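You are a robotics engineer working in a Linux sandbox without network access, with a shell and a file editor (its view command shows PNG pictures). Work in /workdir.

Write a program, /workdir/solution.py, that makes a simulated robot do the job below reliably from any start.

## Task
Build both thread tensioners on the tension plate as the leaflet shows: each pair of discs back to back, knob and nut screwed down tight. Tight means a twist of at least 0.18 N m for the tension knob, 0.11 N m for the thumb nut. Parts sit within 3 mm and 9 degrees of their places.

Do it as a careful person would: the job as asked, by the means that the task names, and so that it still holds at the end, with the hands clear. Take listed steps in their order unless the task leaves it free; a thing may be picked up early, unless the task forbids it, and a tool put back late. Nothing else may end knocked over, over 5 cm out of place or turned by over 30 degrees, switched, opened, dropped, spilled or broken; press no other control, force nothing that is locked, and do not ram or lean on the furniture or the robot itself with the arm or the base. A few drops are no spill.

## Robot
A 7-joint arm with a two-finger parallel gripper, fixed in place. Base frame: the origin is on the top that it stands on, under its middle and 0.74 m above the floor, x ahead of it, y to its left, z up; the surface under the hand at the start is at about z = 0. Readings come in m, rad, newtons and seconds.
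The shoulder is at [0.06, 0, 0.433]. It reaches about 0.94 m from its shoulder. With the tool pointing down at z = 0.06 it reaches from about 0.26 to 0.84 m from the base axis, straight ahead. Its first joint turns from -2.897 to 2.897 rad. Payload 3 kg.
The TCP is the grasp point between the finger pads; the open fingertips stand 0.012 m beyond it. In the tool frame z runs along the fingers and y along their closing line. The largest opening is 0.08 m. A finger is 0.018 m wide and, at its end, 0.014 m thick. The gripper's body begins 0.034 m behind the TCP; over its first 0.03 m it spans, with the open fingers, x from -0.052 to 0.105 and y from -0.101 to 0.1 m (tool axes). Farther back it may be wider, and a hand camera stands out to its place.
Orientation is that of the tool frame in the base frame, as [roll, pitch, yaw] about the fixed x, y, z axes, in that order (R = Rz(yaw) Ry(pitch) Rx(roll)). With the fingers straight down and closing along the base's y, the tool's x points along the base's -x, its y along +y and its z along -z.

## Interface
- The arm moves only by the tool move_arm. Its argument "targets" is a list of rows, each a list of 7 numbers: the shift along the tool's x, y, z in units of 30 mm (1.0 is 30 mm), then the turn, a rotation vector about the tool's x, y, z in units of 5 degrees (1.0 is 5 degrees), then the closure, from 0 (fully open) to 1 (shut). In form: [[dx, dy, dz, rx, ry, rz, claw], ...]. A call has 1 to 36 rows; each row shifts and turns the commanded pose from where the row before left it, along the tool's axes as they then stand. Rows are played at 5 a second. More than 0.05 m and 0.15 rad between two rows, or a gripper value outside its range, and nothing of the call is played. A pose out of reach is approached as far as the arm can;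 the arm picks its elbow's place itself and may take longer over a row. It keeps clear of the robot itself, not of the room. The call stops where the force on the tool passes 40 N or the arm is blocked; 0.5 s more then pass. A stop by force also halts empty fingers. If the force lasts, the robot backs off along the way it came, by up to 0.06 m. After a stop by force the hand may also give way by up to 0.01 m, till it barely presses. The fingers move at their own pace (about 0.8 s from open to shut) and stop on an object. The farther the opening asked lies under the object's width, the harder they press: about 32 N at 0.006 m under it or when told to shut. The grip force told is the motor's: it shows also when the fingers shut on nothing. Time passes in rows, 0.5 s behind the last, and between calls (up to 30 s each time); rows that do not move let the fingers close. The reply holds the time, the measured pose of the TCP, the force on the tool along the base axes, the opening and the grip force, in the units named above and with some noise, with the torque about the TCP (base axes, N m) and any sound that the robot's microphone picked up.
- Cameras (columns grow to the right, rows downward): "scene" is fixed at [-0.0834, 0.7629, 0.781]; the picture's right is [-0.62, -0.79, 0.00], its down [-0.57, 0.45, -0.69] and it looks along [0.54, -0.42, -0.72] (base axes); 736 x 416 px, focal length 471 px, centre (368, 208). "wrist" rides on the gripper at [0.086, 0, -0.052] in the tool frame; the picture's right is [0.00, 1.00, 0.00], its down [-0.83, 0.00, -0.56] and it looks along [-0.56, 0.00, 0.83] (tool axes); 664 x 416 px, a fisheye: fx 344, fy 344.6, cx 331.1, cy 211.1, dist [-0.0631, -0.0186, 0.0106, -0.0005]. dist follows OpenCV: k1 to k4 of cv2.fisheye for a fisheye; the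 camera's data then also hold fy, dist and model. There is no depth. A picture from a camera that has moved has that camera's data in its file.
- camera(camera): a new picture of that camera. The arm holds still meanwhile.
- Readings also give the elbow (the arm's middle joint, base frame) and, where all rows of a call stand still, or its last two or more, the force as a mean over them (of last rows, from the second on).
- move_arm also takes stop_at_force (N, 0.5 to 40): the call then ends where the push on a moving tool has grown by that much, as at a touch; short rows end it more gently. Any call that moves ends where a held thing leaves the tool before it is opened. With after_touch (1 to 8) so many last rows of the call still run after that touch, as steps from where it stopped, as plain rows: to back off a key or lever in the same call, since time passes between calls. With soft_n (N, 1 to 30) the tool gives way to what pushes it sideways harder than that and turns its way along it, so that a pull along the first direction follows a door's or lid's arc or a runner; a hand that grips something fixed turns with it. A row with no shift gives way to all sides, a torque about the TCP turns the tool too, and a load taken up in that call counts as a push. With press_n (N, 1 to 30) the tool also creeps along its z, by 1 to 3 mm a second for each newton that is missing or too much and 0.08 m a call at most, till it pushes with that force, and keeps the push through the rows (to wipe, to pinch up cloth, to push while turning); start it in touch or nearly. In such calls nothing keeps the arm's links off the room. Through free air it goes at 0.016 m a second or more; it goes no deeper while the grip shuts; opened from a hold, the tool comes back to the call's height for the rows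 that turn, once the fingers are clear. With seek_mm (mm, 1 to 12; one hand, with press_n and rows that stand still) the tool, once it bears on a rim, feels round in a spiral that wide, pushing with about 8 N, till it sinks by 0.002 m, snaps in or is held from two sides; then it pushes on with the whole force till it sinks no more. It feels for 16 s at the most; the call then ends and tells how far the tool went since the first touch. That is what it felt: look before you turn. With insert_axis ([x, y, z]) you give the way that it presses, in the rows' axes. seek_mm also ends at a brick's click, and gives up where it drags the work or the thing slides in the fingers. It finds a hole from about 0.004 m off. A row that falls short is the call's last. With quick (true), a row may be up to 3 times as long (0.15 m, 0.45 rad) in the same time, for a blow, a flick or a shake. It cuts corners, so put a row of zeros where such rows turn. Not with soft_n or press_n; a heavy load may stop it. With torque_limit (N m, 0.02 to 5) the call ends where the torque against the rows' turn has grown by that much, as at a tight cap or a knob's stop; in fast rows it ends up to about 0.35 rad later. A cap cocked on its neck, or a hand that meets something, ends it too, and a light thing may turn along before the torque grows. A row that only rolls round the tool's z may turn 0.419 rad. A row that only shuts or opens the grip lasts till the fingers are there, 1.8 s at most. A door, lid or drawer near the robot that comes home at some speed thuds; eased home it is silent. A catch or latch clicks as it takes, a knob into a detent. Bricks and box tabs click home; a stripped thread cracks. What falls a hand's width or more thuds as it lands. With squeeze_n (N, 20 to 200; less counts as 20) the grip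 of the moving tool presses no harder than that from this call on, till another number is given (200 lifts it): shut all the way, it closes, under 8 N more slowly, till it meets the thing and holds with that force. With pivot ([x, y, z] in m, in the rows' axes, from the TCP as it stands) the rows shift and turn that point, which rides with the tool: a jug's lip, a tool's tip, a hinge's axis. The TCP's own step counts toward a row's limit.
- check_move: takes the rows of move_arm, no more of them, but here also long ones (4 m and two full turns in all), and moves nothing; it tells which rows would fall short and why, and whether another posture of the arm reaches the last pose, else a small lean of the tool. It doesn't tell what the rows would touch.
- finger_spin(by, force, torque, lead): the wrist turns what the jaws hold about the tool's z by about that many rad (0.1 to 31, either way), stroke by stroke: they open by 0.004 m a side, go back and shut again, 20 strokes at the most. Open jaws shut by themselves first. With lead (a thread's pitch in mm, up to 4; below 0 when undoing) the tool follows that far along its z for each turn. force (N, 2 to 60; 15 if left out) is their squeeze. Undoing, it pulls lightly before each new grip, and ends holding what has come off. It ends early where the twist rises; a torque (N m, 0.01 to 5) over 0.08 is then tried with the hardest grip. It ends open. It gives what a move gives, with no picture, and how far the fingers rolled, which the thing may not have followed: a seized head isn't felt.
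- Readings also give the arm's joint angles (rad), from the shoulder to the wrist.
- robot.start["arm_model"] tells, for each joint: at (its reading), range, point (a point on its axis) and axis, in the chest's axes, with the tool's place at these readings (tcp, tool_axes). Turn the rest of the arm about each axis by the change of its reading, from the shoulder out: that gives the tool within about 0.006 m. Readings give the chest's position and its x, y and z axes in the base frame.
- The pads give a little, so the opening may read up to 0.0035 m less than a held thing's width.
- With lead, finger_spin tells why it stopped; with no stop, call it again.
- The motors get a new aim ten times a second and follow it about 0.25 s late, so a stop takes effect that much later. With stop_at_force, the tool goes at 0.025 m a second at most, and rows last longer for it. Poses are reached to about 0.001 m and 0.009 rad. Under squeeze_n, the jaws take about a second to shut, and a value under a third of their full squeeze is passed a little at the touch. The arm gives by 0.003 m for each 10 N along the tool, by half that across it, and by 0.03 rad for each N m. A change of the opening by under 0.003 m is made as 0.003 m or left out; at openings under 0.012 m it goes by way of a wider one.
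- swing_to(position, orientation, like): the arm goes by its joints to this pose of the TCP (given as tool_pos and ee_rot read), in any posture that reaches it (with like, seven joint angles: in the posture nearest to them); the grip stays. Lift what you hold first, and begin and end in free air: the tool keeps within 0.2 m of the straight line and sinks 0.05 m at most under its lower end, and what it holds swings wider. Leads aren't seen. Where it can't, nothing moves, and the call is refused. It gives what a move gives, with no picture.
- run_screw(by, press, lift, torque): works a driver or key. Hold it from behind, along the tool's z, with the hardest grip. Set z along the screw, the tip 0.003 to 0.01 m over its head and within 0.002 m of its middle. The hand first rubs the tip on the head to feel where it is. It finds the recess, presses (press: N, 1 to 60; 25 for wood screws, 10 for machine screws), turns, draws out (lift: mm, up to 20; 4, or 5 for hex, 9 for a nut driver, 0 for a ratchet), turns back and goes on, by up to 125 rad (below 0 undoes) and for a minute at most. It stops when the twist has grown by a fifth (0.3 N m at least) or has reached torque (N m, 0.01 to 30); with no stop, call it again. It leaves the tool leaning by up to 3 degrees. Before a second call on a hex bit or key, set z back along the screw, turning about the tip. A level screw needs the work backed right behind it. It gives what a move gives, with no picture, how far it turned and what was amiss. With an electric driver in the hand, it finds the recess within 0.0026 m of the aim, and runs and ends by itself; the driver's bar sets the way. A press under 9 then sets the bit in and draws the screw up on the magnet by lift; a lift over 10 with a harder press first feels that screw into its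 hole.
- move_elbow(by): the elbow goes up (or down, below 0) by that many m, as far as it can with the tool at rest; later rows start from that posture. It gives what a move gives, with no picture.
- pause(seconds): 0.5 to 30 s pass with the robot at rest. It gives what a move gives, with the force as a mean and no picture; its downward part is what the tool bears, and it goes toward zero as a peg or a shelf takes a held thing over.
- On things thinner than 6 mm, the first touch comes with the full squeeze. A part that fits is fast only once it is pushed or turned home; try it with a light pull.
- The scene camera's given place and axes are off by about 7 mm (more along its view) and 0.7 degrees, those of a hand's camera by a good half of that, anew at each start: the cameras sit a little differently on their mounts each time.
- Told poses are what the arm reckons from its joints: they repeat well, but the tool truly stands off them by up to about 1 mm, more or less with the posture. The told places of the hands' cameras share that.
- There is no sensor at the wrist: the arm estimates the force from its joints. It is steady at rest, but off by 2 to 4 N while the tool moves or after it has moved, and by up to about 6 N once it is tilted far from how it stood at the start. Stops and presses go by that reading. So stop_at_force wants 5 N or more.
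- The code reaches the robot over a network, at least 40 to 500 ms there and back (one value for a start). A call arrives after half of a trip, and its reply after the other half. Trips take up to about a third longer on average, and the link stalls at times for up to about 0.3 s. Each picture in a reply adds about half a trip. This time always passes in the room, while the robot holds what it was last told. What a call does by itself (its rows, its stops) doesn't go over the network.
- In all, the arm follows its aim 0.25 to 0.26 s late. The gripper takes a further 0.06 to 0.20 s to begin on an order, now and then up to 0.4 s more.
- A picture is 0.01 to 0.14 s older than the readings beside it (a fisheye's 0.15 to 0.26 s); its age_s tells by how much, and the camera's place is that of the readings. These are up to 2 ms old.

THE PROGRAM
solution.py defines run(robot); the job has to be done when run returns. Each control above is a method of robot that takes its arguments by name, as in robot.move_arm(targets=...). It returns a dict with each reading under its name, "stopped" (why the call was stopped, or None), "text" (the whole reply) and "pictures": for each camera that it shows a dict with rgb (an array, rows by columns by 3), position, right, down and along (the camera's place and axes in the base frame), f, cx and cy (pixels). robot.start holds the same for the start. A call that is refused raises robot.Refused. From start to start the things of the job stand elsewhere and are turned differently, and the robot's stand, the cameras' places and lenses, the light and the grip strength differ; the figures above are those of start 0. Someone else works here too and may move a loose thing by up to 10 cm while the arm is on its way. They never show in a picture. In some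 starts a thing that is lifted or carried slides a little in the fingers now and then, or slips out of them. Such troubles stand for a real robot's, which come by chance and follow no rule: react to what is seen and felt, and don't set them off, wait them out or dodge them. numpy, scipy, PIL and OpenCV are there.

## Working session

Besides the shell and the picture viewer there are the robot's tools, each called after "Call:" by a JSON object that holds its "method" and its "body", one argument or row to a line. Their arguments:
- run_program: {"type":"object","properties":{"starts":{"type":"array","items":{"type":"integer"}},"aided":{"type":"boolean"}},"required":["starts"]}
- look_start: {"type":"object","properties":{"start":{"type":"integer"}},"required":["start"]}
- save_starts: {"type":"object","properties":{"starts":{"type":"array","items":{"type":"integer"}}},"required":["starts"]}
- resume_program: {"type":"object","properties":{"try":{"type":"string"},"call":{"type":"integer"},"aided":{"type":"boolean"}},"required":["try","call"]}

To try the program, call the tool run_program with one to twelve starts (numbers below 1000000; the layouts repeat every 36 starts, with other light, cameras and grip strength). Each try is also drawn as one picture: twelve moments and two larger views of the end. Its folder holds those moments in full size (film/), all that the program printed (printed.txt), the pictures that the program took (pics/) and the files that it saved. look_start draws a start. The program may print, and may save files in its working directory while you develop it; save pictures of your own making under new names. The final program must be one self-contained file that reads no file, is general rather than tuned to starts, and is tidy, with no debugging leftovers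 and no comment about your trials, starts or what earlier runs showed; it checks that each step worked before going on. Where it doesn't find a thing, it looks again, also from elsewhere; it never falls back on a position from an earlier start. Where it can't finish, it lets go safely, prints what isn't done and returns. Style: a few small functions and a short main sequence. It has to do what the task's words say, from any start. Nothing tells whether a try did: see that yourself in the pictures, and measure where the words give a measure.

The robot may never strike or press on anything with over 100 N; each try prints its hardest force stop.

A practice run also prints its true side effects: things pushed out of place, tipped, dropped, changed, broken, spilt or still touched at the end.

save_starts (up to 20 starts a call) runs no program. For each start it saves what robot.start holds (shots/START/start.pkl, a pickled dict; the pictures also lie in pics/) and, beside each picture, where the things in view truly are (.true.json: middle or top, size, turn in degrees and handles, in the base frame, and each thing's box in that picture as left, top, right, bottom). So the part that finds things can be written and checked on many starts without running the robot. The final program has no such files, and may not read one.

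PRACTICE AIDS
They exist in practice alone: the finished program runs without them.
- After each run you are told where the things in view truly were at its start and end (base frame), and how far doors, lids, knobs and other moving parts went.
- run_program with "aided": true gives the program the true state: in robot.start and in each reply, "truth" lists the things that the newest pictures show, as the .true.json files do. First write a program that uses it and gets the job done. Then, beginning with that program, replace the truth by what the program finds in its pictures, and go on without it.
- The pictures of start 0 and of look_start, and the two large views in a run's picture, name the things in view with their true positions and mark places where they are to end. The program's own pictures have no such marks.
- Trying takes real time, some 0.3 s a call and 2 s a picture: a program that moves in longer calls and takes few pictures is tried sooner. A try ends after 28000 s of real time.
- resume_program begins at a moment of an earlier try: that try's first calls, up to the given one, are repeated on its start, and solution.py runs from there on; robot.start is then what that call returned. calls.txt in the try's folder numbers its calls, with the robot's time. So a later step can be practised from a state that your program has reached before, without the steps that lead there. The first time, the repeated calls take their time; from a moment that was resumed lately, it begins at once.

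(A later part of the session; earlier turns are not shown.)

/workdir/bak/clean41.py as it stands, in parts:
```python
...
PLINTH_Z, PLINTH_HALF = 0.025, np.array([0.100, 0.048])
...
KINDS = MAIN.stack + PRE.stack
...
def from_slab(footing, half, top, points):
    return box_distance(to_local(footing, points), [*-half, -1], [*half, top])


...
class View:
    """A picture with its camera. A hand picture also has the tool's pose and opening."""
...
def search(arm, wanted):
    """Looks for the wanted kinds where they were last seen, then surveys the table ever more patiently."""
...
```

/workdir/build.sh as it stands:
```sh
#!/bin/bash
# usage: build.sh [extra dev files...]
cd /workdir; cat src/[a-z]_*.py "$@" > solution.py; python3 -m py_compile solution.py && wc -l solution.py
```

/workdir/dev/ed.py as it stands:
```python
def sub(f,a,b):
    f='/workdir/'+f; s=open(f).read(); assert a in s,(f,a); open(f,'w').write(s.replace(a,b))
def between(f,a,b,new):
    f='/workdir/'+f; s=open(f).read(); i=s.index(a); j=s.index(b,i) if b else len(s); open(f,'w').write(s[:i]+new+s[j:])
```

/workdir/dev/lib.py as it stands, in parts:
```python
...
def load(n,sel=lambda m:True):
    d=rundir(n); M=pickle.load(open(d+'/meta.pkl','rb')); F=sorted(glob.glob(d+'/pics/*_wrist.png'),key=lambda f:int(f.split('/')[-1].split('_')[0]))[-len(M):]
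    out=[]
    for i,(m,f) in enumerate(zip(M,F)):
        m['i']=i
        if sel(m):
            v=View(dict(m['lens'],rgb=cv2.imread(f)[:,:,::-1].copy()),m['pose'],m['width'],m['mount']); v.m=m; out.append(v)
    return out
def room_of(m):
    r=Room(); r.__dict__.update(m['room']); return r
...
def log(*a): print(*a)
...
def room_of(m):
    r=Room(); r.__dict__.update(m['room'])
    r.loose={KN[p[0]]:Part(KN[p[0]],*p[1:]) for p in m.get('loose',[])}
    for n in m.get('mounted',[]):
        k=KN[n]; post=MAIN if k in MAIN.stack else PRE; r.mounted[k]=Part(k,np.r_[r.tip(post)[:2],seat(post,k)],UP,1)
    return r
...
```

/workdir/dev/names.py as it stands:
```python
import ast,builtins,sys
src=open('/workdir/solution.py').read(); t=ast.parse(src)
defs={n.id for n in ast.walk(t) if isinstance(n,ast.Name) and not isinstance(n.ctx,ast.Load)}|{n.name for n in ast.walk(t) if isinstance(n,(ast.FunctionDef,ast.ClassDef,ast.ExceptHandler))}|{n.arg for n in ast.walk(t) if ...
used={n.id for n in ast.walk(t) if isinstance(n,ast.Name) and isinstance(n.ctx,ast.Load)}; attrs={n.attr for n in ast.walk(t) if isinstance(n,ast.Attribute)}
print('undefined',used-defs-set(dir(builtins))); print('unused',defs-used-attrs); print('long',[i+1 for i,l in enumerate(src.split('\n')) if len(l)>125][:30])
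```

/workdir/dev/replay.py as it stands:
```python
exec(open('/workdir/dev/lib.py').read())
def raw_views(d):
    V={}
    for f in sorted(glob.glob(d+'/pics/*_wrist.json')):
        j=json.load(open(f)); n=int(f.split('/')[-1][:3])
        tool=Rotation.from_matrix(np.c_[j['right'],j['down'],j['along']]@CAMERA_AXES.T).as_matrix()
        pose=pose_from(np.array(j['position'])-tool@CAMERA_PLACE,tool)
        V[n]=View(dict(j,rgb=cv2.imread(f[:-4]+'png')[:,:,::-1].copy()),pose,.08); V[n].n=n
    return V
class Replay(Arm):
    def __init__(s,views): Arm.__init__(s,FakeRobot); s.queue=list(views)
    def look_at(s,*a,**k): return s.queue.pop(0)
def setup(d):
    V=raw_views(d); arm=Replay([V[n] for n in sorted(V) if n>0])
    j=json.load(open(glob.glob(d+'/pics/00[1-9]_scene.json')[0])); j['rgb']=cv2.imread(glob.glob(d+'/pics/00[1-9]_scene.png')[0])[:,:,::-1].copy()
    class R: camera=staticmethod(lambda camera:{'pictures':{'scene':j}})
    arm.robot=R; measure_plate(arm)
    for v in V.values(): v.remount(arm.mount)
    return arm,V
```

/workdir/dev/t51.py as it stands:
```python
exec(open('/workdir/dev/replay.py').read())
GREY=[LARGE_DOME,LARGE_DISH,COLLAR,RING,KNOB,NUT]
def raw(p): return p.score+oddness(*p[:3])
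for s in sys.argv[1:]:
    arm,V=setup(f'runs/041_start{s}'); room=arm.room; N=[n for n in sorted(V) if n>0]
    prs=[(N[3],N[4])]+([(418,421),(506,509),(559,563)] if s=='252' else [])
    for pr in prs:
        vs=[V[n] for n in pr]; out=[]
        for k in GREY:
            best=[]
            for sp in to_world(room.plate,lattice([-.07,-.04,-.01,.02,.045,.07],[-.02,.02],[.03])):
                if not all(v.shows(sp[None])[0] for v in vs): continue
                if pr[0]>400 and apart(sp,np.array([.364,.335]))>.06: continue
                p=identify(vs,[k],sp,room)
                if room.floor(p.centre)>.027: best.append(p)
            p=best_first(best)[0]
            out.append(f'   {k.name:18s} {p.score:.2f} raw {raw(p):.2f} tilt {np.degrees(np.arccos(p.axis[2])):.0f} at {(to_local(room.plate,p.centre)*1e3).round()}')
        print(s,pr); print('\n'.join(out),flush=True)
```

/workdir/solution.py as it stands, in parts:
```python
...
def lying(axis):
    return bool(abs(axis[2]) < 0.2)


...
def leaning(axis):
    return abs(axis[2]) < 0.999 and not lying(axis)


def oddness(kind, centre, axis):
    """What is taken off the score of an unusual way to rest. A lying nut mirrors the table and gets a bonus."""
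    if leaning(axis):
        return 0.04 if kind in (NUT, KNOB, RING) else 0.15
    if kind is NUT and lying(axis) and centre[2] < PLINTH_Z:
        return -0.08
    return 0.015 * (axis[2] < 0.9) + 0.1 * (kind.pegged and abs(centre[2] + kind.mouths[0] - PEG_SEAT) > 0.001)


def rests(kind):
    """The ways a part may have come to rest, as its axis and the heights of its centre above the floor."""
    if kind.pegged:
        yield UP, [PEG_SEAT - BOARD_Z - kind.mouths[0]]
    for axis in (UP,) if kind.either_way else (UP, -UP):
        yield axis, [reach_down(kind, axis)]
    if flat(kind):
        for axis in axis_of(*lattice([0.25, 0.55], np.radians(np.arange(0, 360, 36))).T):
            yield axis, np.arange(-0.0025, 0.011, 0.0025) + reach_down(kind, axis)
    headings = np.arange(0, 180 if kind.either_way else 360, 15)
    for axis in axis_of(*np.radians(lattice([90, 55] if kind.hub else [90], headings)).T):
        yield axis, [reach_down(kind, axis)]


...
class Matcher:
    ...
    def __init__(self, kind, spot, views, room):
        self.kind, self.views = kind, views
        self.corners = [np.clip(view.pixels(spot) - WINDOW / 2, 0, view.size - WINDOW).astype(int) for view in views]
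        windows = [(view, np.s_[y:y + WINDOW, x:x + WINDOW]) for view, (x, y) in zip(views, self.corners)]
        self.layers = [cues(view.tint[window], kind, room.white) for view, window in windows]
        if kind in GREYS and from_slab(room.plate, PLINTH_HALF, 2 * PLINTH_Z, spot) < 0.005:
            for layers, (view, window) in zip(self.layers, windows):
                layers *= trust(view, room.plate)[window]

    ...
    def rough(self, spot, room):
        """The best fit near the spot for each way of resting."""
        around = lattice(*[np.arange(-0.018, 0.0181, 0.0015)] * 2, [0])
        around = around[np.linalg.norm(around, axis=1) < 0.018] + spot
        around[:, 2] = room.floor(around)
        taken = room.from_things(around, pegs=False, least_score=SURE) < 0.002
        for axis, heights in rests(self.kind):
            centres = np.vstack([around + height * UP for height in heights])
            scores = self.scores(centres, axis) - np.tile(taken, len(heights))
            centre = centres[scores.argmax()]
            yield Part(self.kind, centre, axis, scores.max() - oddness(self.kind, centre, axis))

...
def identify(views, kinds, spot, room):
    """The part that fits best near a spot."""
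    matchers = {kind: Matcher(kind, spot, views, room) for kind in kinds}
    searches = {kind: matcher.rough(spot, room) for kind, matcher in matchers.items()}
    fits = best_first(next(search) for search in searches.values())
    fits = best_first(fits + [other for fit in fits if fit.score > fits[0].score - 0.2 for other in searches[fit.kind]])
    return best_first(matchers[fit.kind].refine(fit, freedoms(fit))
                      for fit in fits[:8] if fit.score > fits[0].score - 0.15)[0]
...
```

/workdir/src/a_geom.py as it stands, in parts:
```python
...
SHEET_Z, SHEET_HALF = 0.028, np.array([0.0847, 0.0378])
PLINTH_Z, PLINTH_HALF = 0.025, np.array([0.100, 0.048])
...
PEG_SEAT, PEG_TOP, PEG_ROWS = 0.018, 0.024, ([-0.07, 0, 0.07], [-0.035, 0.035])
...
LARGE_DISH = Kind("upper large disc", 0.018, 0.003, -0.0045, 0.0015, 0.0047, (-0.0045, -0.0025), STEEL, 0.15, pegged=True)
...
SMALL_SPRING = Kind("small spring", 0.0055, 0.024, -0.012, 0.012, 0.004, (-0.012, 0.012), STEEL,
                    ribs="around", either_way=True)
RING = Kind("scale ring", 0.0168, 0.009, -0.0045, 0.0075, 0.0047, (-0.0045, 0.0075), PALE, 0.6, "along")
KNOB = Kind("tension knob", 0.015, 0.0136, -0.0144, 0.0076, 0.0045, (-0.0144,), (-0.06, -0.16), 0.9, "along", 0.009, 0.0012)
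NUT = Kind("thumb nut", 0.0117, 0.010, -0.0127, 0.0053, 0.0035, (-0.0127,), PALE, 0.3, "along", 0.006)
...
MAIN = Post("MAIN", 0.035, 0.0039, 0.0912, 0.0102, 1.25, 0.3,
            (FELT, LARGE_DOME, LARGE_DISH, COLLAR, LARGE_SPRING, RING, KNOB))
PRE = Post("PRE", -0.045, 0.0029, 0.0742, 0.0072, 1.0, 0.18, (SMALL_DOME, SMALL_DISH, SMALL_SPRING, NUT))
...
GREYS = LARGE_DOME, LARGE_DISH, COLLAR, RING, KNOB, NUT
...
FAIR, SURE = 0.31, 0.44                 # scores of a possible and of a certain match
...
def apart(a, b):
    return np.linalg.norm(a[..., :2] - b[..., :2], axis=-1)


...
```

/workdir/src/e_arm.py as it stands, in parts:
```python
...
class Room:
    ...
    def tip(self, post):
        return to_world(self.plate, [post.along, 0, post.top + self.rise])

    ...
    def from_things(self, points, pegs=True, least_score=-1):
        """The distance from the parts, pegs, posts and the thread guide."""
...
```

Call:
{"method": "run_program", "body": {
  "starts": [252,220,224,223],
  "aided": true
}}

```text
start 252: the program ran to its end; ended at 528 s after 332 calls; force stops 1, the hardest at 40 N; side effects: none; picture: runs/042_start252/film.png
truly, at the start (base frame, m): felt washer middle [0.143, 0.426, 0.021], turned 160.0 degrees; large tension disc middle [0.273, 0.379, 0.017], turned 160.0 degrees; large tension disc middle [0.59, 0.338, 0.021], turned -175.0 degrees; pressure collar middle [0.232, 0.468, 0.023], turned 160.0 degrees; large coil spring middle [0.791, 0.265, 0.008], turned -12.0 degrees; scale ring middle [0.303, 0.261, 0.006], turned 80.0 degrees; small tension disc middle [0.665, 0.275, 0.017], turned -175.0 degrees; small tension disc middle [0.297, 0.445, 0.021], turned 160.0 degrees; small coil spring middle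 [0.578, 0.19, 0.012], turned 144.0 degrees; tension knob middle [0.191, 0.544, 0.015], turned -159.0 degrees; thumb nut middle [0.772, 0.439, 0.009], turned -47.0 degrees; leaflet middle [0.452, 0.046, 0.133], turned 174.0 degrees; peg board middle [0.22, 0.435, 0.012], turned 160.0 degrees; peg board middle [0.662, 0.31, 0.012], turned -175.0 degrees
truly, at the end (base frame, m): large tension disc middle [0.391, 0.314, 0.044], turned 130.0 degrees; large tension disc middle [0.39, 0.315, 0.05], turned 155.0 degrees; pressure collar middle [0.391, 0.314, 0.054], turned 114.0 degrees; large coil spring middle [0.791, 0.265, 0.008], turned -12.0 degrees; scale ring middle [0.303, 0.261, 0.006], turned 80.0 degrees; small tension disc middle [0.665, 0.275, 0.017], turned -175.0 degrees; small tension disc middle [0.297, 0.445, 0.021], turned 160.0 degrees; small coil spring middle [0.578, 0.19, 0.012], turned 144.0 degrees; tension knob middle [0.191, 0.544, 0.015], turned -159.0 degrees; thumb nut middle [0.772, 0.439, 0.009], turned -47.0 degrees; peg board middle [0.22, 0.435, 0.012], turned 160.0 degrees; leaflet middle [0.452, 0.046, 0.133], turned 174.0 degrees; peg board middle [0.662, 0.31, 0.012], turned -175.0 degrees
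 137    232 WHICH 0
 164    272 DONE felt washer True
 183    300 DROP lower large disc [0.42 0.33 0.06]
Setback with the lower large disc: the held thing left the tool
 216    351 DONE lower large disc True
 234    379 DROP upper large disc [0.36 0.33 0.06]
Setback with the upper large disc: the held thing left the tool
 280    453 DONE upper large disc True
 292    473 DROP pressure collar [0.41 0.33 0.06]
Setback with the pressure collar: the held thing left the tool
 332    528 DONE pressure collar True
cpu 60 wall 657 sim 527.9 calls 332 pics 64

start 220: the program ran to its end; ended at 936 s after 597 calls; force stops 0; side effects: none; picture: runs/042_start220/film.png
truly, at the start (base frame, m): felt washer middle [0.275, 0.227, 0.021], turned -162.0 degrees; large tension disc middle [0.406, 0.269, 0.017], turned -162.0 degrees; large tension disc middle [0.654, 0.194, 0.021], turned 180.0 degrees; pressure collar middle [0.319, 0.315, 0.023], turned -162.0 degrees; large coil spring middle [0.825, 0.282, 0.008], turned 78.0 degrees; scale ring middle [0.234, 0.171, 0.006], turned -122.0 degrees; small tension disc middle [0.723, 0.124, 0.017], turned 180.0 degrees; small tension disc middle [0.385, 0.336, 0.021], turned -162.0 degrees; small coil spring middle [0.591, 0.214, 0.012], turned -166.0 degrees; tension knob middle [0.18, 0.095, 0.011], turned 33.0 degrees; thumb nut middle [0.667, 0.307, 0.009], turned -56.0 degrees; leaflet middle [0.544, -0.019, 0.133], turned 180.0 degrees
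truly, at the end (base frame, m): felt washer middle [0.275, 0.227, 0.021], turned -162.0 degrees; large tension disc middle [0.406, 0.269, 0.017], turned -162.0 degrees; large tension disc middle [0.654, 0.194, 0.021], turned 180.0 degrees; pressure collar middle [0.319, 0.315, 0.023], turned -162.0 degrees; large coil spring middle [0.825, 0.282, 0.008], turned 78.0 degrees; scale ring middle [0.234, 0.171, 0.006], turned -122.0 degrees; small tension disc middle [0.52, 0.165, 0.039], turned -91.0 degrees; small tension disc middle [0.52, 0.165, 0.045], turned 167.0 degrees; small coil spring middle [0.52, 0.166, 0.056], turned -58.0 degrees; tension knob middle [0.18, 0.095, 0.011], turned 33.0 degrees; thumb nut middle [0.485, 0.177, 0.037], turned -27.0 degrees; leaflet middle [0.544, -0.019, 0.133], turned 180.0 degrees; peg board middle [0.723, 0.159, 0.012], turned 180.0 degrees; peg board middle [0.33, 0.281, 0.012], turned -162.0 degrees
 122    189 WHICH 1
 142    216 DROP lower small disc [0.48 0.29 0.03]
Setback with the lower small disc: the held thing left the tool
 179    264 DONE lower small disc True
 206    296 DONE upper small disc True
 220    316 DROP small spring [0.49 0.18 0.07]
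Setback with the small spring: the held thing left the tool
 265    378 DONE small spring True
 279    398 DROP thumb nut [0.48 0.18 0.07]
Setback with the thumb nut: the held thing left the tool
dev limit
cpu 171 wall 1200 sim 935.6 calls 597 pics 151

start 224: the program ran to its end; ended at 764 s after 485 calls; force stops 0; side effects: none; picture: runs/042_start224/film.png
truly, at the start (base frame, m): felt washer middle [0.001, -0.304, 0.021], turned 143.0 degrees; large tension disc middle [0.111, -0.387, 0.017], turned 143.0 degrees; large tension disc middle [0.199, -0.645, 0.021], turned 133.0 degrees; pressure collar middle [0.098, -0.289, 0.023], turned 143.0 degrees; large coil spring middle [0.22, -0.748, 0.015], turned 84.0 degrees; scale ring middle [-0.002, -0.432, 0.008], turned 149.0 degrees; small tension disc middle [0.196, -0.743, 0.017], turned 133.0 degrees; small tension disc middle [0.153, -0.331, 0.021], turned 143.0 degrees; small coil spring middle [0.368, -0.643, 0.012], turned 23.0 degrees; tension knob middle [-0.129, -0.322, 0.011], turned 14.0 degrees; thumb nut middle [0.079, -0.627, 0.009], turned -41.0 degrees; leaflet middle [-0.113, -0.679, 0.133], turned 133.0 degrees; peg board middle [0.077, -0.317, 0.012], turned 143.0 degrees
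truly, at the end (base frame, m): large tension disc middle [0.075, -0.477, 0.044], turned 128.0 degrees; large tension disc middle [0.074, -0.477, 0.05], turned 179.0 degrees; pressure collar middle [0.074, -0.477, 0.054], turned 160.0 degrees; scale ring middle [0.074, -0.478, 0.08], turned -169.0 degrees; small tension disc middle [0.196, -0.743, 0.017], turned 133.0 degrees; small tension disc middle [0.153, -0.331, 0.021], turned 143.0 degrees; small coil spring middle [0.368, -0.643, 0.012], turned 23.0 degrees; tension knob middle [0.074, -0.477, 0.097], turned 41.0 degrees; thumb nut middle [0.048, -0.553, 0.009], turned -33.0 degrees; peg board middle [0.077, -0.317, 0.012], turned 143.0 degrees; leaflet middle [-0.113, -0.679, 0.133], turned 133.0 degrees; peg board middle [0.221, -0.719, 0.012], turned 133.0 degrees
 188    304 WHICH 2
 216    338 POKE felt washer [ 0.23  0.89 -0.8 ] 0.02
 223    344 POKE felt washer [ 1.7   0.04 -0.4 ] 0.02
 237    360 DONE felt washer True
 255    382 DROP lower large disc [ 0.18 -0.42  0.03]
Setback with the lower large disc: the held thing left the tool
 289    428 DONE lower large disc True
 313    461 DONE upper large disc True
 344    500 DONE pressure collar True
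 374    546 DONE large spring True
 393    574 DROP scale ring [ 0.11 -0.5   0.07]
Setback with the scale ring: the held thing left the tool
 434    624 DONE scale ring True
 448    644 DROP tension knob [ 0.11 -0.5   0.07]
Setback with the tension knob: the held thing left the tool
 485    763 DONE tension knob True
cpu 96 wall 972 sim 763.4 calls 485 pics 82

start 223: the program ran to its end; ended at 1102 s after 501 calls; force stops 1, the hardest at 47 N; side effects: none; picture: runs/042_start223/film.png
truly, at the start (base frame, m): felt washer middle [0.21, 0.4, 0.021], turned 169.0 degrees; large tension disc middle [0.345, 0.372, 0.017], turned 169.0 degrees; large tension disc middle [0.692, 0.315, 0.021], turned 158.0 degrees; pressure collar middle [0.292, 0.455, 0.023], turned 169.0 degrees; large coil spring middle [0.594, 0.437, 0.008], turned -99.0 degrees; scale ring middle [0.351, 0.33, 0.011], turned 167.0 degrees; small tension disc middle [0.73, 0.224, 0.017], turned 158.0 degrees; small tension disc middle [0.359, 0.441, 0.021], turned 169.0 degrees; small coil spring middle [0.685, 0.391, 0.012], turned -125.0 degrees; tension knob middle [0.515, 0.444, 0.011], turned 28.0 degrees; thumb nut middle [0.666, 0.519, 0.009], turned -56.0 degrees; peg board middle [0.285, 0.42, 0.012], turned 169.0 degrees; leaflet middle [0.571, 0.019, 0.133], turned -176.0 degrees
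truly, at the end (base frame, m): felt washer middle [0.21, 0.4, 0.021], turned 169.0 degrees; large tension disc middle [0.345, 0.372, 0.017], turned 169.0 degrees; large tension disc middle [0.692, 0.315, 0.021], turned 158.0 degrees; pressure collar middle [0.292, 0.455, 0.023], turned 169.0 degrees; large coil spring middle [0.594, 0.437, 0.008], turned -99.0 degrees; scale ring middle [0.351, 0.33, 0.011], turned 167.0 degrees; small tension disc middle [0.57, 0.315, 0.039], turned -158.0 degrees; small tension disc middle [0.57, 0.314, 0.045], turned -178.0 degrees; small coil spring middle [0.57, 0.315, 0.056], turned -156.0 degrees; tension knob middle [0.514, 0.445, 0.011], turned 29.0 degrees; thumb nut middle [0.57, 0.315, 0.077], turned -12.0 degrees; peg board middle [0.743, 0.256, 0.012], turned 158.0 degrees; leaflet middle [0.571, 0.019, 0.133], turned -176.0 degrees; peg board middle [0.285, 0.42, 0.012], turned 169.0 degrees
 132    250 WHICH 3
 147    284 ASIDE thumb nut
 177    338 DROP lower small disc [0.54 0.33 0.06]
Setback with the lower small disc: the held thing left the tool
 216    405 DONE lower small disc True
 228    427 DROP upper small disc [0.55 0.33 0.06]
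Setback with the upper small disc: the held thing left the tool
 269    500 DONE upper small disc True
 295    541 DONE small spring True
 312    569 DROP thumb nut [0.52 0.43 0.04]
Setback with the thumb nut: the held thing left the tool
 421    798 ASIDE thumb nut
 451    867 ASIDE thumb nut
Setback with the thumb nut: stopped in row 1: the force on the tool passed its limit at 47 N (the readings are from after the stop); the commanded pose is now the measured one
dev limit
cpu 123 wall 1244 sim 1102.0 calls 501 pics 97
```

```bash
cd /workdir; ./build.sh; grep -B3 -A3 "stopped" runs/042_start252/log.txt | cut -c1-200; echo ----; sed -n '/DROP thumb/,$p' runs/042_start223/log.txt | cut -c1-200 | head -60; echo ----; sed -n '/DROP thumb/,$p' runs/042_start220/log.txt | cut -c1-170 | head -24; echo; grep -h -A3 "DROP" runs/042*/log.txt | grep inspect | cut -c1-200
```

```text
1591 solution.py
 194    316 inspect [0.426, 0.33, 0.038] lower large disc 0.48 tilt 0 [48, 49] ('large tension disc', [0.2, -0.6, 0.0], 180)
 194    316 plan mount [425.18 329.35  29.5 ] [0. 0. 1.]
 199    324 again [ 0.09 -0.15 -0.02] 0.43 0.48  50
 201    330   stopped move_arm stopped in row 8: the force on the tool passed its limit at 40 N (the readings are from after the stop); the commanded pose is now the measured one
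 201    330 touch <genexpr> [ 0.42 -0.31  0.42]
 203    333 hold [ 0.09  0.   10.92] [-0.  0. -1.] 0.0343 22.0 [ 0.43  0.33  0.04  0.78 -0.    0.  ]
 209    342 poke lower large disc [ 0.01 -0.28 -6.9 ] 0.0343
----
 312    569 DROP thumb nut [0.52 0.43 0.04]
 314    572 trouble the held thing left the tool
 316    575 advance thumb nut True
 316    575 overview
 350    637 inspect [0.642, 0.298, 0.012] thumb nut 0.3 tilt 91 [68, 69] ('large tension disc', [-55.8, -5.5, -4.2], 0)
 364    669 inspect [0.525, 0.42, 0.012] thumb nut 0.34 tilt 92 [70, 71, 72, 73] ('thumb nut', [-0.1, -0.2, 0.0], 94)
 371    685 inspect [0.367, 0.431, 0.018] thumb nut 0.13 tilt 89 [74, 75] ('large tension disc', [16.5, 67.6, 2.7], 180)
 378    705 inspect [0.539, 0.438, 0.012] thumb nut 0.35 tilt 90 [70, 71, 76, 77] ('thumb nut', [-0.1, -0.1, -0.1], 94)
 386    728 inspect [0.541, 0.418, 0.012] thumb nut 0.33 tilt 90 [70, 71, 78, 79] ('thumb nut', [-0.4, -0.0, -0.1], 94)
 393    742 inspect [0.802, 0.195, 0.018] thumb nut 0.11 tilt 89 [80, 81] ('peg board', [50.2, -60.0, 7.6], 0)
 400    756 inspect [0.08, 0.242, 0.012] thumb nut 0.0884 tilt 90 [82, 83] ('felt washer', [-116.4, -153.6, -9.3], 0)
 407    772 inspect [0.595, 0.42, 0.012] thumb nut 0.2 tilt 89 [84, 85] ('large coil spring', [-0.9, -4.9, 3.6], 0)
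 407    772 plan layings [539.13 431.07  11.87] [ 0.87 -0.49 -0.01]
 412    782 again [-0.18  0.12  0.16] 0.34 0.35  86
 421    798 hold [ 0.8  -0.    6.56] [1.   0.   0.03] 0.0235 39.3 [ 0.54  0.43  0.02  2.62 -0.01 -0.  ]
 421    798 ASIDE thumb nut
 425    811 touch put_aside [-0.9   1.04 -0.64]
 440    839 inspect [0.376, 0.565, 0.013] thumb nut 0.4 tilt 91 [87, 88, 89, 90] ('thumb nut', [-0.1, -0.4, 0.1], 94)
 440    839 advance thumb nut True
 440    839 plan standings [374.96 566.38  12.77] [-0.46  0.89 -0.05]
 446    856 again [0.03 0.1  0.19] 0.5 0.55  91
 451    867 hold [-6.1   0.   10.39] [-0.64 -0.   -0.77] 0.0227 38.9 [ 0.37  0.57  0.02  1.73  0.89 -0.42]
 451    867 ASIDE thumb nut
 458    882   stopped move_arm stopped in row 1: the force on the tool passed its limit at 47 N (the readings are from after the stop); the commanded pose is now the measured one
 458    882 trouble stopped in row 1: the force on the tool passed its limit at 47 N (the readings are from after the stop); the commanded pose is now the measured one
 458    882 advance thumb nut True
 472    909 inspect [0.529, 0.334, 0.038] thumb nut 0.31 tilt 0 [92, 93, 94, 95] ('thumb nut', [-0.7, -1.0, -0.0], 0)
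 472    909 plan mount [529.34 333.04  40.67] [0. 0. 1.]
 477    917 again [ 0.03 -0.01 -0.05] 0.32 0.31  96
 486    933 hold [1.02 0.   6.28] [-0.  0. -1.] 0.0232 39.6 [ 0.53  0.33  0.05  2.88 -0.    0.  ]
 494    944 poke thumb nut [-0.15 -0.19  0.43] 0.0232
 495   1010 spin 0.091 20.42
 496   1071 spin 0.0893 15.71
 497   1094   stopped finger_spin the twist at the wrist rose to the torque asked for
 497   1094 spin 0.0891 0.56
----
 279    398 DROP thumb nut [0.48 0.18 0.07]
 281    401 trouble the held thing left the tool
 283    404 advance thumb nut True
 297    424 inspect [0.484, 0.177, 0.038] thumb nut 0.31 tilt 0 [54, 55, 56, 57] ('thumb nut', [-0.5, 0.7, -0.0], 0)
 297    424 overview
 334    480 inspect [0.389, 0.325, 0.018] thumb nut 0.1 tilt 89 [68, 69] ('pressure collar', [64.8, 21.4, -3.3], 0)
 340    488 inspect [0.261, 0.283, 0.018] thumb nut 0.13 tilt 91 [70, 71] ('felt washer', [-21.7, 57.9, -1.1], 0)
 346    496 inspect [0.257, 0.159, 0.012] thumb nut 0.12 tilt 90 [72, 73] ('scale ring', [16.2, -12.0, 5.7], 0)
 353    507 inspect [0.361, 0.207, 0.012] thumb nut 0.2 tilt 87 [74, 75] ('large tension disc', [-42.0, -59.8, -5.5], 180)
 359    516 inspect [0.327, 0.297, 0.018] thumb nut 0.16 tilt 89 [76, 77] ('pressure collar', [16.7, -3.5, -3.3], 0)
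 365    524 inspect [0.399, 0.221, 0.012] thumb nut 0.21 tilt 87 [78, 79] ('large tension disc', [-12.2, -44.3, -5.5], 180)
 372    536 inspect [0.803, 0.123, 0.018] thumb nut 0.1 tilt 88 [80, 81] ('peg board', [66.9, -32.3, 7.6], 0)
 385    559 inspect [0.363, 0.163, 0.012] thumb nut 0.26 tilt 89 [82, 83, 84, 85] ('felt washer', [90.5, -62.6, -4.4], 0)
 385    559 overview
 423    619 inspect [0.389, 0.325, 0.018] thumb nut 0.11 tilt 88 [96, 97] ('large tension disc', [-1.3, 61.3, 2.6], 180)
 429    630 inspect [0.799, 0.115, 0.018] thumb nut 0.11 tilt 90 [98, 99] ('peg board', [80.6, -28.5, 7.7], 0)
 436    642 inspect [0.257, 0.159, 0.012] thumb nut 0.15 tilt 87 [100, 101] ('scale ring', [15.2, -4.3, 5.4], 0)
 442    651 inspect [0.245, 0.293, 0.018] thumb nut 0.12 tilt 90 [102, 103] ('felt washer', [-16.5, 53.5, -1.3], 0)
 448    661 inspect [0.711, 0.121, 0.018] thumb nut 0.11 tilt 90 [104, 105] ('peg board', [-1.2, -34.8, 7.7], 0)
 448    661 inspect [0.261, 0.283, 0.018] thumb nut 0.13 tilt 89 [102, 103] ('felt washer', [-10.5, 50.2, -1.4], 0)
 456    677 inspect [0.361, 0.209, 0.012] thumb nut 0.19 tilt 88 [106, 107] ('large tension disc', [-40.3, -59.1, -5.5], 180)
 463    694 inspect [0.813, 0.223, 0.018] thumb nut 0.18 tilt 89 [108, 109] ('large coil spring', [-9.1, -57.6, 3.6], 0)
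 463    694 inspect [0.823, 0.091, 0.012] thumb nut 0.19 tilt 53 [98, 99] ('peg board', [92.7, -52.8, 6.3], 0)
 469    706 inspect [0.331, 0.299, 0.018] thumb nut 0.12 tilt 89 [110, 111] ('pressure collar', [6.4, -11.9, -3.3], 0)

 153    229 inspect [0.475, 0.285, 0.01] lower small disc 0.76 tilt 0 [40, 41] ('small tension disc', [-0.1, 0.4, -0.0], 180)
 238    338 inspect [0.495, 0.18, 0.038] small spring 0.43 tilt 91 [47, 48, 49, 50] ('small coil spring', [0.0, 0.1, -0.4], 91)
 297    424 inspect [0.484, 0.177, 0.038] thumb nut 0.31 tilt 0 [54, 55, 56, 57] ('thumb nut', [-0.5, 0.7, -0.0], 0)
 188    355 inspect [0.545, 0.329, 0.038] lower small disc 0.76 tilt 0 [47, 48] ('small tension disc', [0.1, -0.5, -0.0], 180)
 240    450 inspect [0.545, 0.33, 0.038] upper small disc 0.76 tilt 0 [52, 53] ('small tension disc', [-0.3, -0.4, -0.1], 0)
 266    395 inspect [0.184, -0.417, 0.01] lower large disc 0.62 tilt 0 [62, 63] ('large tension disc', [0.4, -0.4, 0.1], 180)
 404    586 inspect [0.111, -0.496, 0.038] scale ring 0.63 tilt 0 [73, 74] ('scale ring', [1.0, 0.7, -0.0], 0)
 459    657 inspect [0.111, -0.497, 0.038] tension knob 0.48 tilt 0 [78, 79] ('tension knob', [0.5, 1.2, -0.0], 0)
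 194    316 inspect [0.426, 0.33, 0.038] lower large disc 0.48 tilt 0 [48, 49] ('large tension disc', [0.2, -0.6, 0.0], 180)
 253    409 inspect [0.36, 0.327, 0.038] upper large disc 0.35 tilt 0 [53, 54, 55, 56] ('large tension disc', [-0.1, -0.5, 0.1], 0)
 304    489 inspect [0.415, 0.33, 0.038] pressure collar 0.51 tilt 0 [60, 61] ('pressure collar', [0.0, -0.1, -0.0], 0)
```

```bash
cd /workdir && export OMP_NUM_THREADS=1 && python3 - <<'E'
import sys,re; sys.path.insert(0,'dev')
from ed import *
between('src/d_parts.py','def oddness(','def rests(','''def oddness(kind, centre, axis):
    """What is taken off the score of an unusual way to rest; what blends into its ground gets a bonus instead."""
    if leaning(axis):
        return 0.04 if kind in (NUT, KNOB, RING) else 0.15
    if kind is NUT and lying(axis) and centre[2] < PLINTH_Z:
        return -0.08
    off_peg = kind.pegged and abs(centre[2] + kind.mouths[0] - PEG_SEAT) > 0.001
    return 0.015 * (axis[2] < 0.9) + 0.1 * off_peg - 0.06 * (kind in GREYS and centre[2] > SHEET_Z)


''')
sub('src/d_parts.py','''        taken = room.from_things(around, pegs=False, least_score=SURE) < 0.002
''','''        taken = room.from_things(around, pegs=False, least_score=SURE) < 0.002
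        for post in (MAIN, PRE):
            taken |= apart(around, room.tip(post)) < post.boss_radius + 0.7 * self.kind.radius
''')
sub('src/d_parts.py','2 * PLINTH_Z, spot) < 0.005:','2 * PLINTH_Z, spot) < 0.015:')
E
cat > dev/t54.py <<'E'
exec(open('/workdir/dev/lib.py').read())
for r,idx,k,sp in (('42:220',range(54,58),NUT,[.484,.177,.038]),('42:223',range(92,96),NUT,[.529,.334,.038]),('42:252',range(53,57),LARGE_DISH,[.36,.327,.038]),('42:220',range(47,51),SMALL_SPRING,[.495,.18,.038])):
    V=load(r,lambda m:m['i'] in idx); room=room_of(V[0].m)
    for vs in (V[:2],V):
        p=identify(vs,[k],np.array(sp),room); print(r,k.name,round(p.score,2),p.centre,p.axis)
E
(timeout 200 python3 dev/t51.py 220 222 > v/o1.txt 2>&1 &) ; timeout 200 python3 dev/t54.py; sleep 8; cat v/o1.txt; cat dev/t40.py
```

```text
42:220 thumb nut 0.41 [0.4845 0.1774 0.0407] [0. 0. 1.]
42:220 thumb nut 0.37 [0.4846 0.1775 0.0407] [0. 0. 1.]
42:223 thumb nut 0.4 [0.5294 0.3331 0.0407] [0. 0. 1.]
42:223 thumb nut 0.37 [0.5293 0.333  0.0406] [0. 0. 1.]
42:252 upper large disc 0.39 [0.3537 0.3292 0.0325] [0. 0. 1.]
42:252 upper large disc 0.41 [0.3539 0.3295 0.0326] [0. 0. 1.]
42:220 small spring 0.4 [0.4928 0.1951 0.0336] [-0.1591  0.9873  0.0025]
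42:220 small spring 0.43 [0.4931 0.1951 0.0336] [-0.1597  0.9871 -0.0047]
exec(open('/workdir/dev/lib.py').read())
import importlib.util
sp=importlib.util.spec_from_file_location('old','bak/clean33.py'); O=importlib.util.module_from_spec(sp); sp.loader.exec_module(O)
sizes=set()
for f in glob.glob('shots/*/pics/000_wrist.png'): sizes.add(cv2.imread(f).shape)
print(sizes)
import re
for r in sys.argv[1:]:
    V=load(r); L=open(rundir(r)+'/log.txt').read().splitlines()
    for l in L:
        m=re.search(r'inspect (\[.*?\]) (.*?) ([\d.-]+) tilt \d+ (\[.*?\])',l)
        if not m: continue
        spot=np.array(eval(m[1])); idx=eval(m[4]); vs=[V[i] for i in idx]; room=room_of(vs[-1].m); room.loose={}
        w=vs[-1].m['white']
        ov=[O.View(v.lens,v.pose,v.width,v.m['mount']) for v in vs]
        t=time.time(); a=identify(vs,w,KINDS,spot,room); t1=time.time(); b=O.identify(ov,w,O.KINDS,spot,room); t2=time.time()
        print(r,a.kind.name,b.kind.name==a.kind.name,round(a.score,3),round(a.score-b.score,4),round(np.linalg.norm(a.centre-b.centre)*1e3,3),round(t1-t,1),round(t2-t1,1))
```

```bash
cd /workdir && export OMP_NUM_THREADS=1 && cat > dev/t55.py <<'E'
exec(open('/workdir/dev/lib.py').read())
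import importlib.util,re
sp=importlib.util.spec_from_file_location('old','bak/clean41.py'); O=importlib.util.module_from_spec(sp); sp.loader.exec_module(O)
n=0
for d in sorted(glob.glob('runs/02[5-9]_*')+glob.glob('runs/03[0-2]_*')):
    if not os.path.exists(d+'/meta.pkl'): continue
    M=pickle.load(open(d+'/meta.pkl','rb')); r=d[5:8]+':'+d.split('start')[1]
    for l in open(d+'/log.txt').read().splitlines():
        m=re.search(r'inspect (\[.*?\]) (.*?) ([\d.-]+) tilt \d+ (\[.*?\])(.*)',l)
        if not m: continue
        spot=np.array(eval(m[1])); idx=eval(m[4])
        if from_slab(M[idx[0]]['room']['plate'],PLINTH_HALF,.05,spot)>.015: continue
        vs=load(r,lambda m:m['i'] in idx); room=room_of(vs[-1].m); room.loose={}; room.white=w=vs[-1].m['white']
        a=identify(vs,KINDS,spot,room); b=O.identify([O.View(v.lens,v.pose,v.width,v.m['mount']) for v in vs],w,O.KINDS,spot,room)
        print(r,a.kind.name,round(a.score,2),'| old',b.kind.name,round(b.score,2),round(np.linalg.norm(a.centre-b.centre)*1e3,1),m[5][:60],flush=True)
E
timeout 150 python3 dev/t55.py; cat v/o1.txt
```

```text
025:36 scale ring 0.2 | old scale ring 0.2 0.0  ('scale ring', [74.6, -37.7, -0.0], 0)
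025:36 tension knob 0.56 | old tension knob 0.55 0.4  ('tension knob', [-0.1, -0.6, -0.0], 0)
025:59 thumb nut 0.28 | old thumb nut 0.28 0.0  ('large tension disc', [-50.2, 15.9, -10.8], 0)
025:59 small spring 0.34 | old small spring 0.34 0.0  ('large tension disc', [-47.4, 15.2, -15.9], 0)
025:59 thumb nut 0.28 | old thumb nut 0.28 0.0  ('large tension disc', [-57.2, 31.1, 11.6], 0)
025:59 thumb nut 0.27 | old thumb nut 0.27 0.0  ('large tension disc', [-51.1, 14.2, -13.5], 0)
025:59 small spring 0.28 | old small spring 0.28 0.0  ('tension knob', [50.4, 32.3, 25.7], 0)
025:59 thumb nut 0.27 | old thumb nut 0.27 0.0  ('large tension disc', [-53.6, 28.5, 12.1], 0)
025:59 thumb nut 0.28 | old thumb nut 0.28 0.0  ('large tension disc', [-55.2, 37.2, 9.7], 0)
025:59 large spring 0.19 | old thumb nut 0.27 17.4  ('tension knob', [41.9, 35.5, 16.8], 0)
025:59 large spring 0.25 | old scale ring 0.26 12.0  ('felt washer', [-60.0, 23.2, -14.8], 0)
025:59 small spring 0.21 | old thumb nut 0.36 17.5  ('large tension disc', [-44.5, 48.6, 8.5], 0)
025:59 large spring 0.2 | old large spring 0.2 0.0  ('felt washer', [-23.0, 50.7, -4.9], 0)
025:59 thumb nut 0.26 | old thumb nut 0.26 0.0  ('large tension disc', [-47.4, 15.3, -13.4], 0)
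025:59 thumb nut 0.26 | old thumb nut 0.26 0.0  ('large tension disc', [-46.2, 17.3, -13.5], 0)
220 (16, 20)
   lower large disc   0.15 raw 0.20 tilt 89 at [-61. -10.  46.]
   upper large disc   0.15 raw 0.20 tilt 89 at [-61. -10.  46.]
   pressure collar    0.17 raw 0.22 tilt 89 at [ 40. -21.  38.]
   scale ring         0.19 raw 0.23 tilt 14 at [ 15. -20.  34.]
   tension knob       0.18 raw 0.12 tilt 0 at [ 22. -22.  42.]
   thumb nut          0.20 raw 0.16 tilt 89 at [ 40. -21.  40.]
```

```bash
cd /workdir && pgrep -af "dev/t5" ; cat v/o1.txt | tail -7; ./build.sh && python3 dev/names.py && cp solution.py bak/clean43.py; sleep 15
```

```text
220 (16, 20)
   lower large disc   0.15 raw 0.20 tilt 89 at [-61. -10.  46.]
   upper large disc   0.15 raw 0.20 tilt 89 at [-61. -10.  46.]
   pressure collar    0.17 raw 0.22 tilt 89 at [ 40. -21.  38.]
   scale ring         0.19 raw 0.23 tilt 14 at [ 15. -20.  34.]
   tension knob       0.18 raw 0.12 tilt 0 at [ 22. -22.  42.]
   thumb nut          0.20 raw 0.16 tilt 89 at [ 40. -21.  40.]
1594 solution.py
undefined set()
unused {None, 'run', '__init__', '_'}
long []
```

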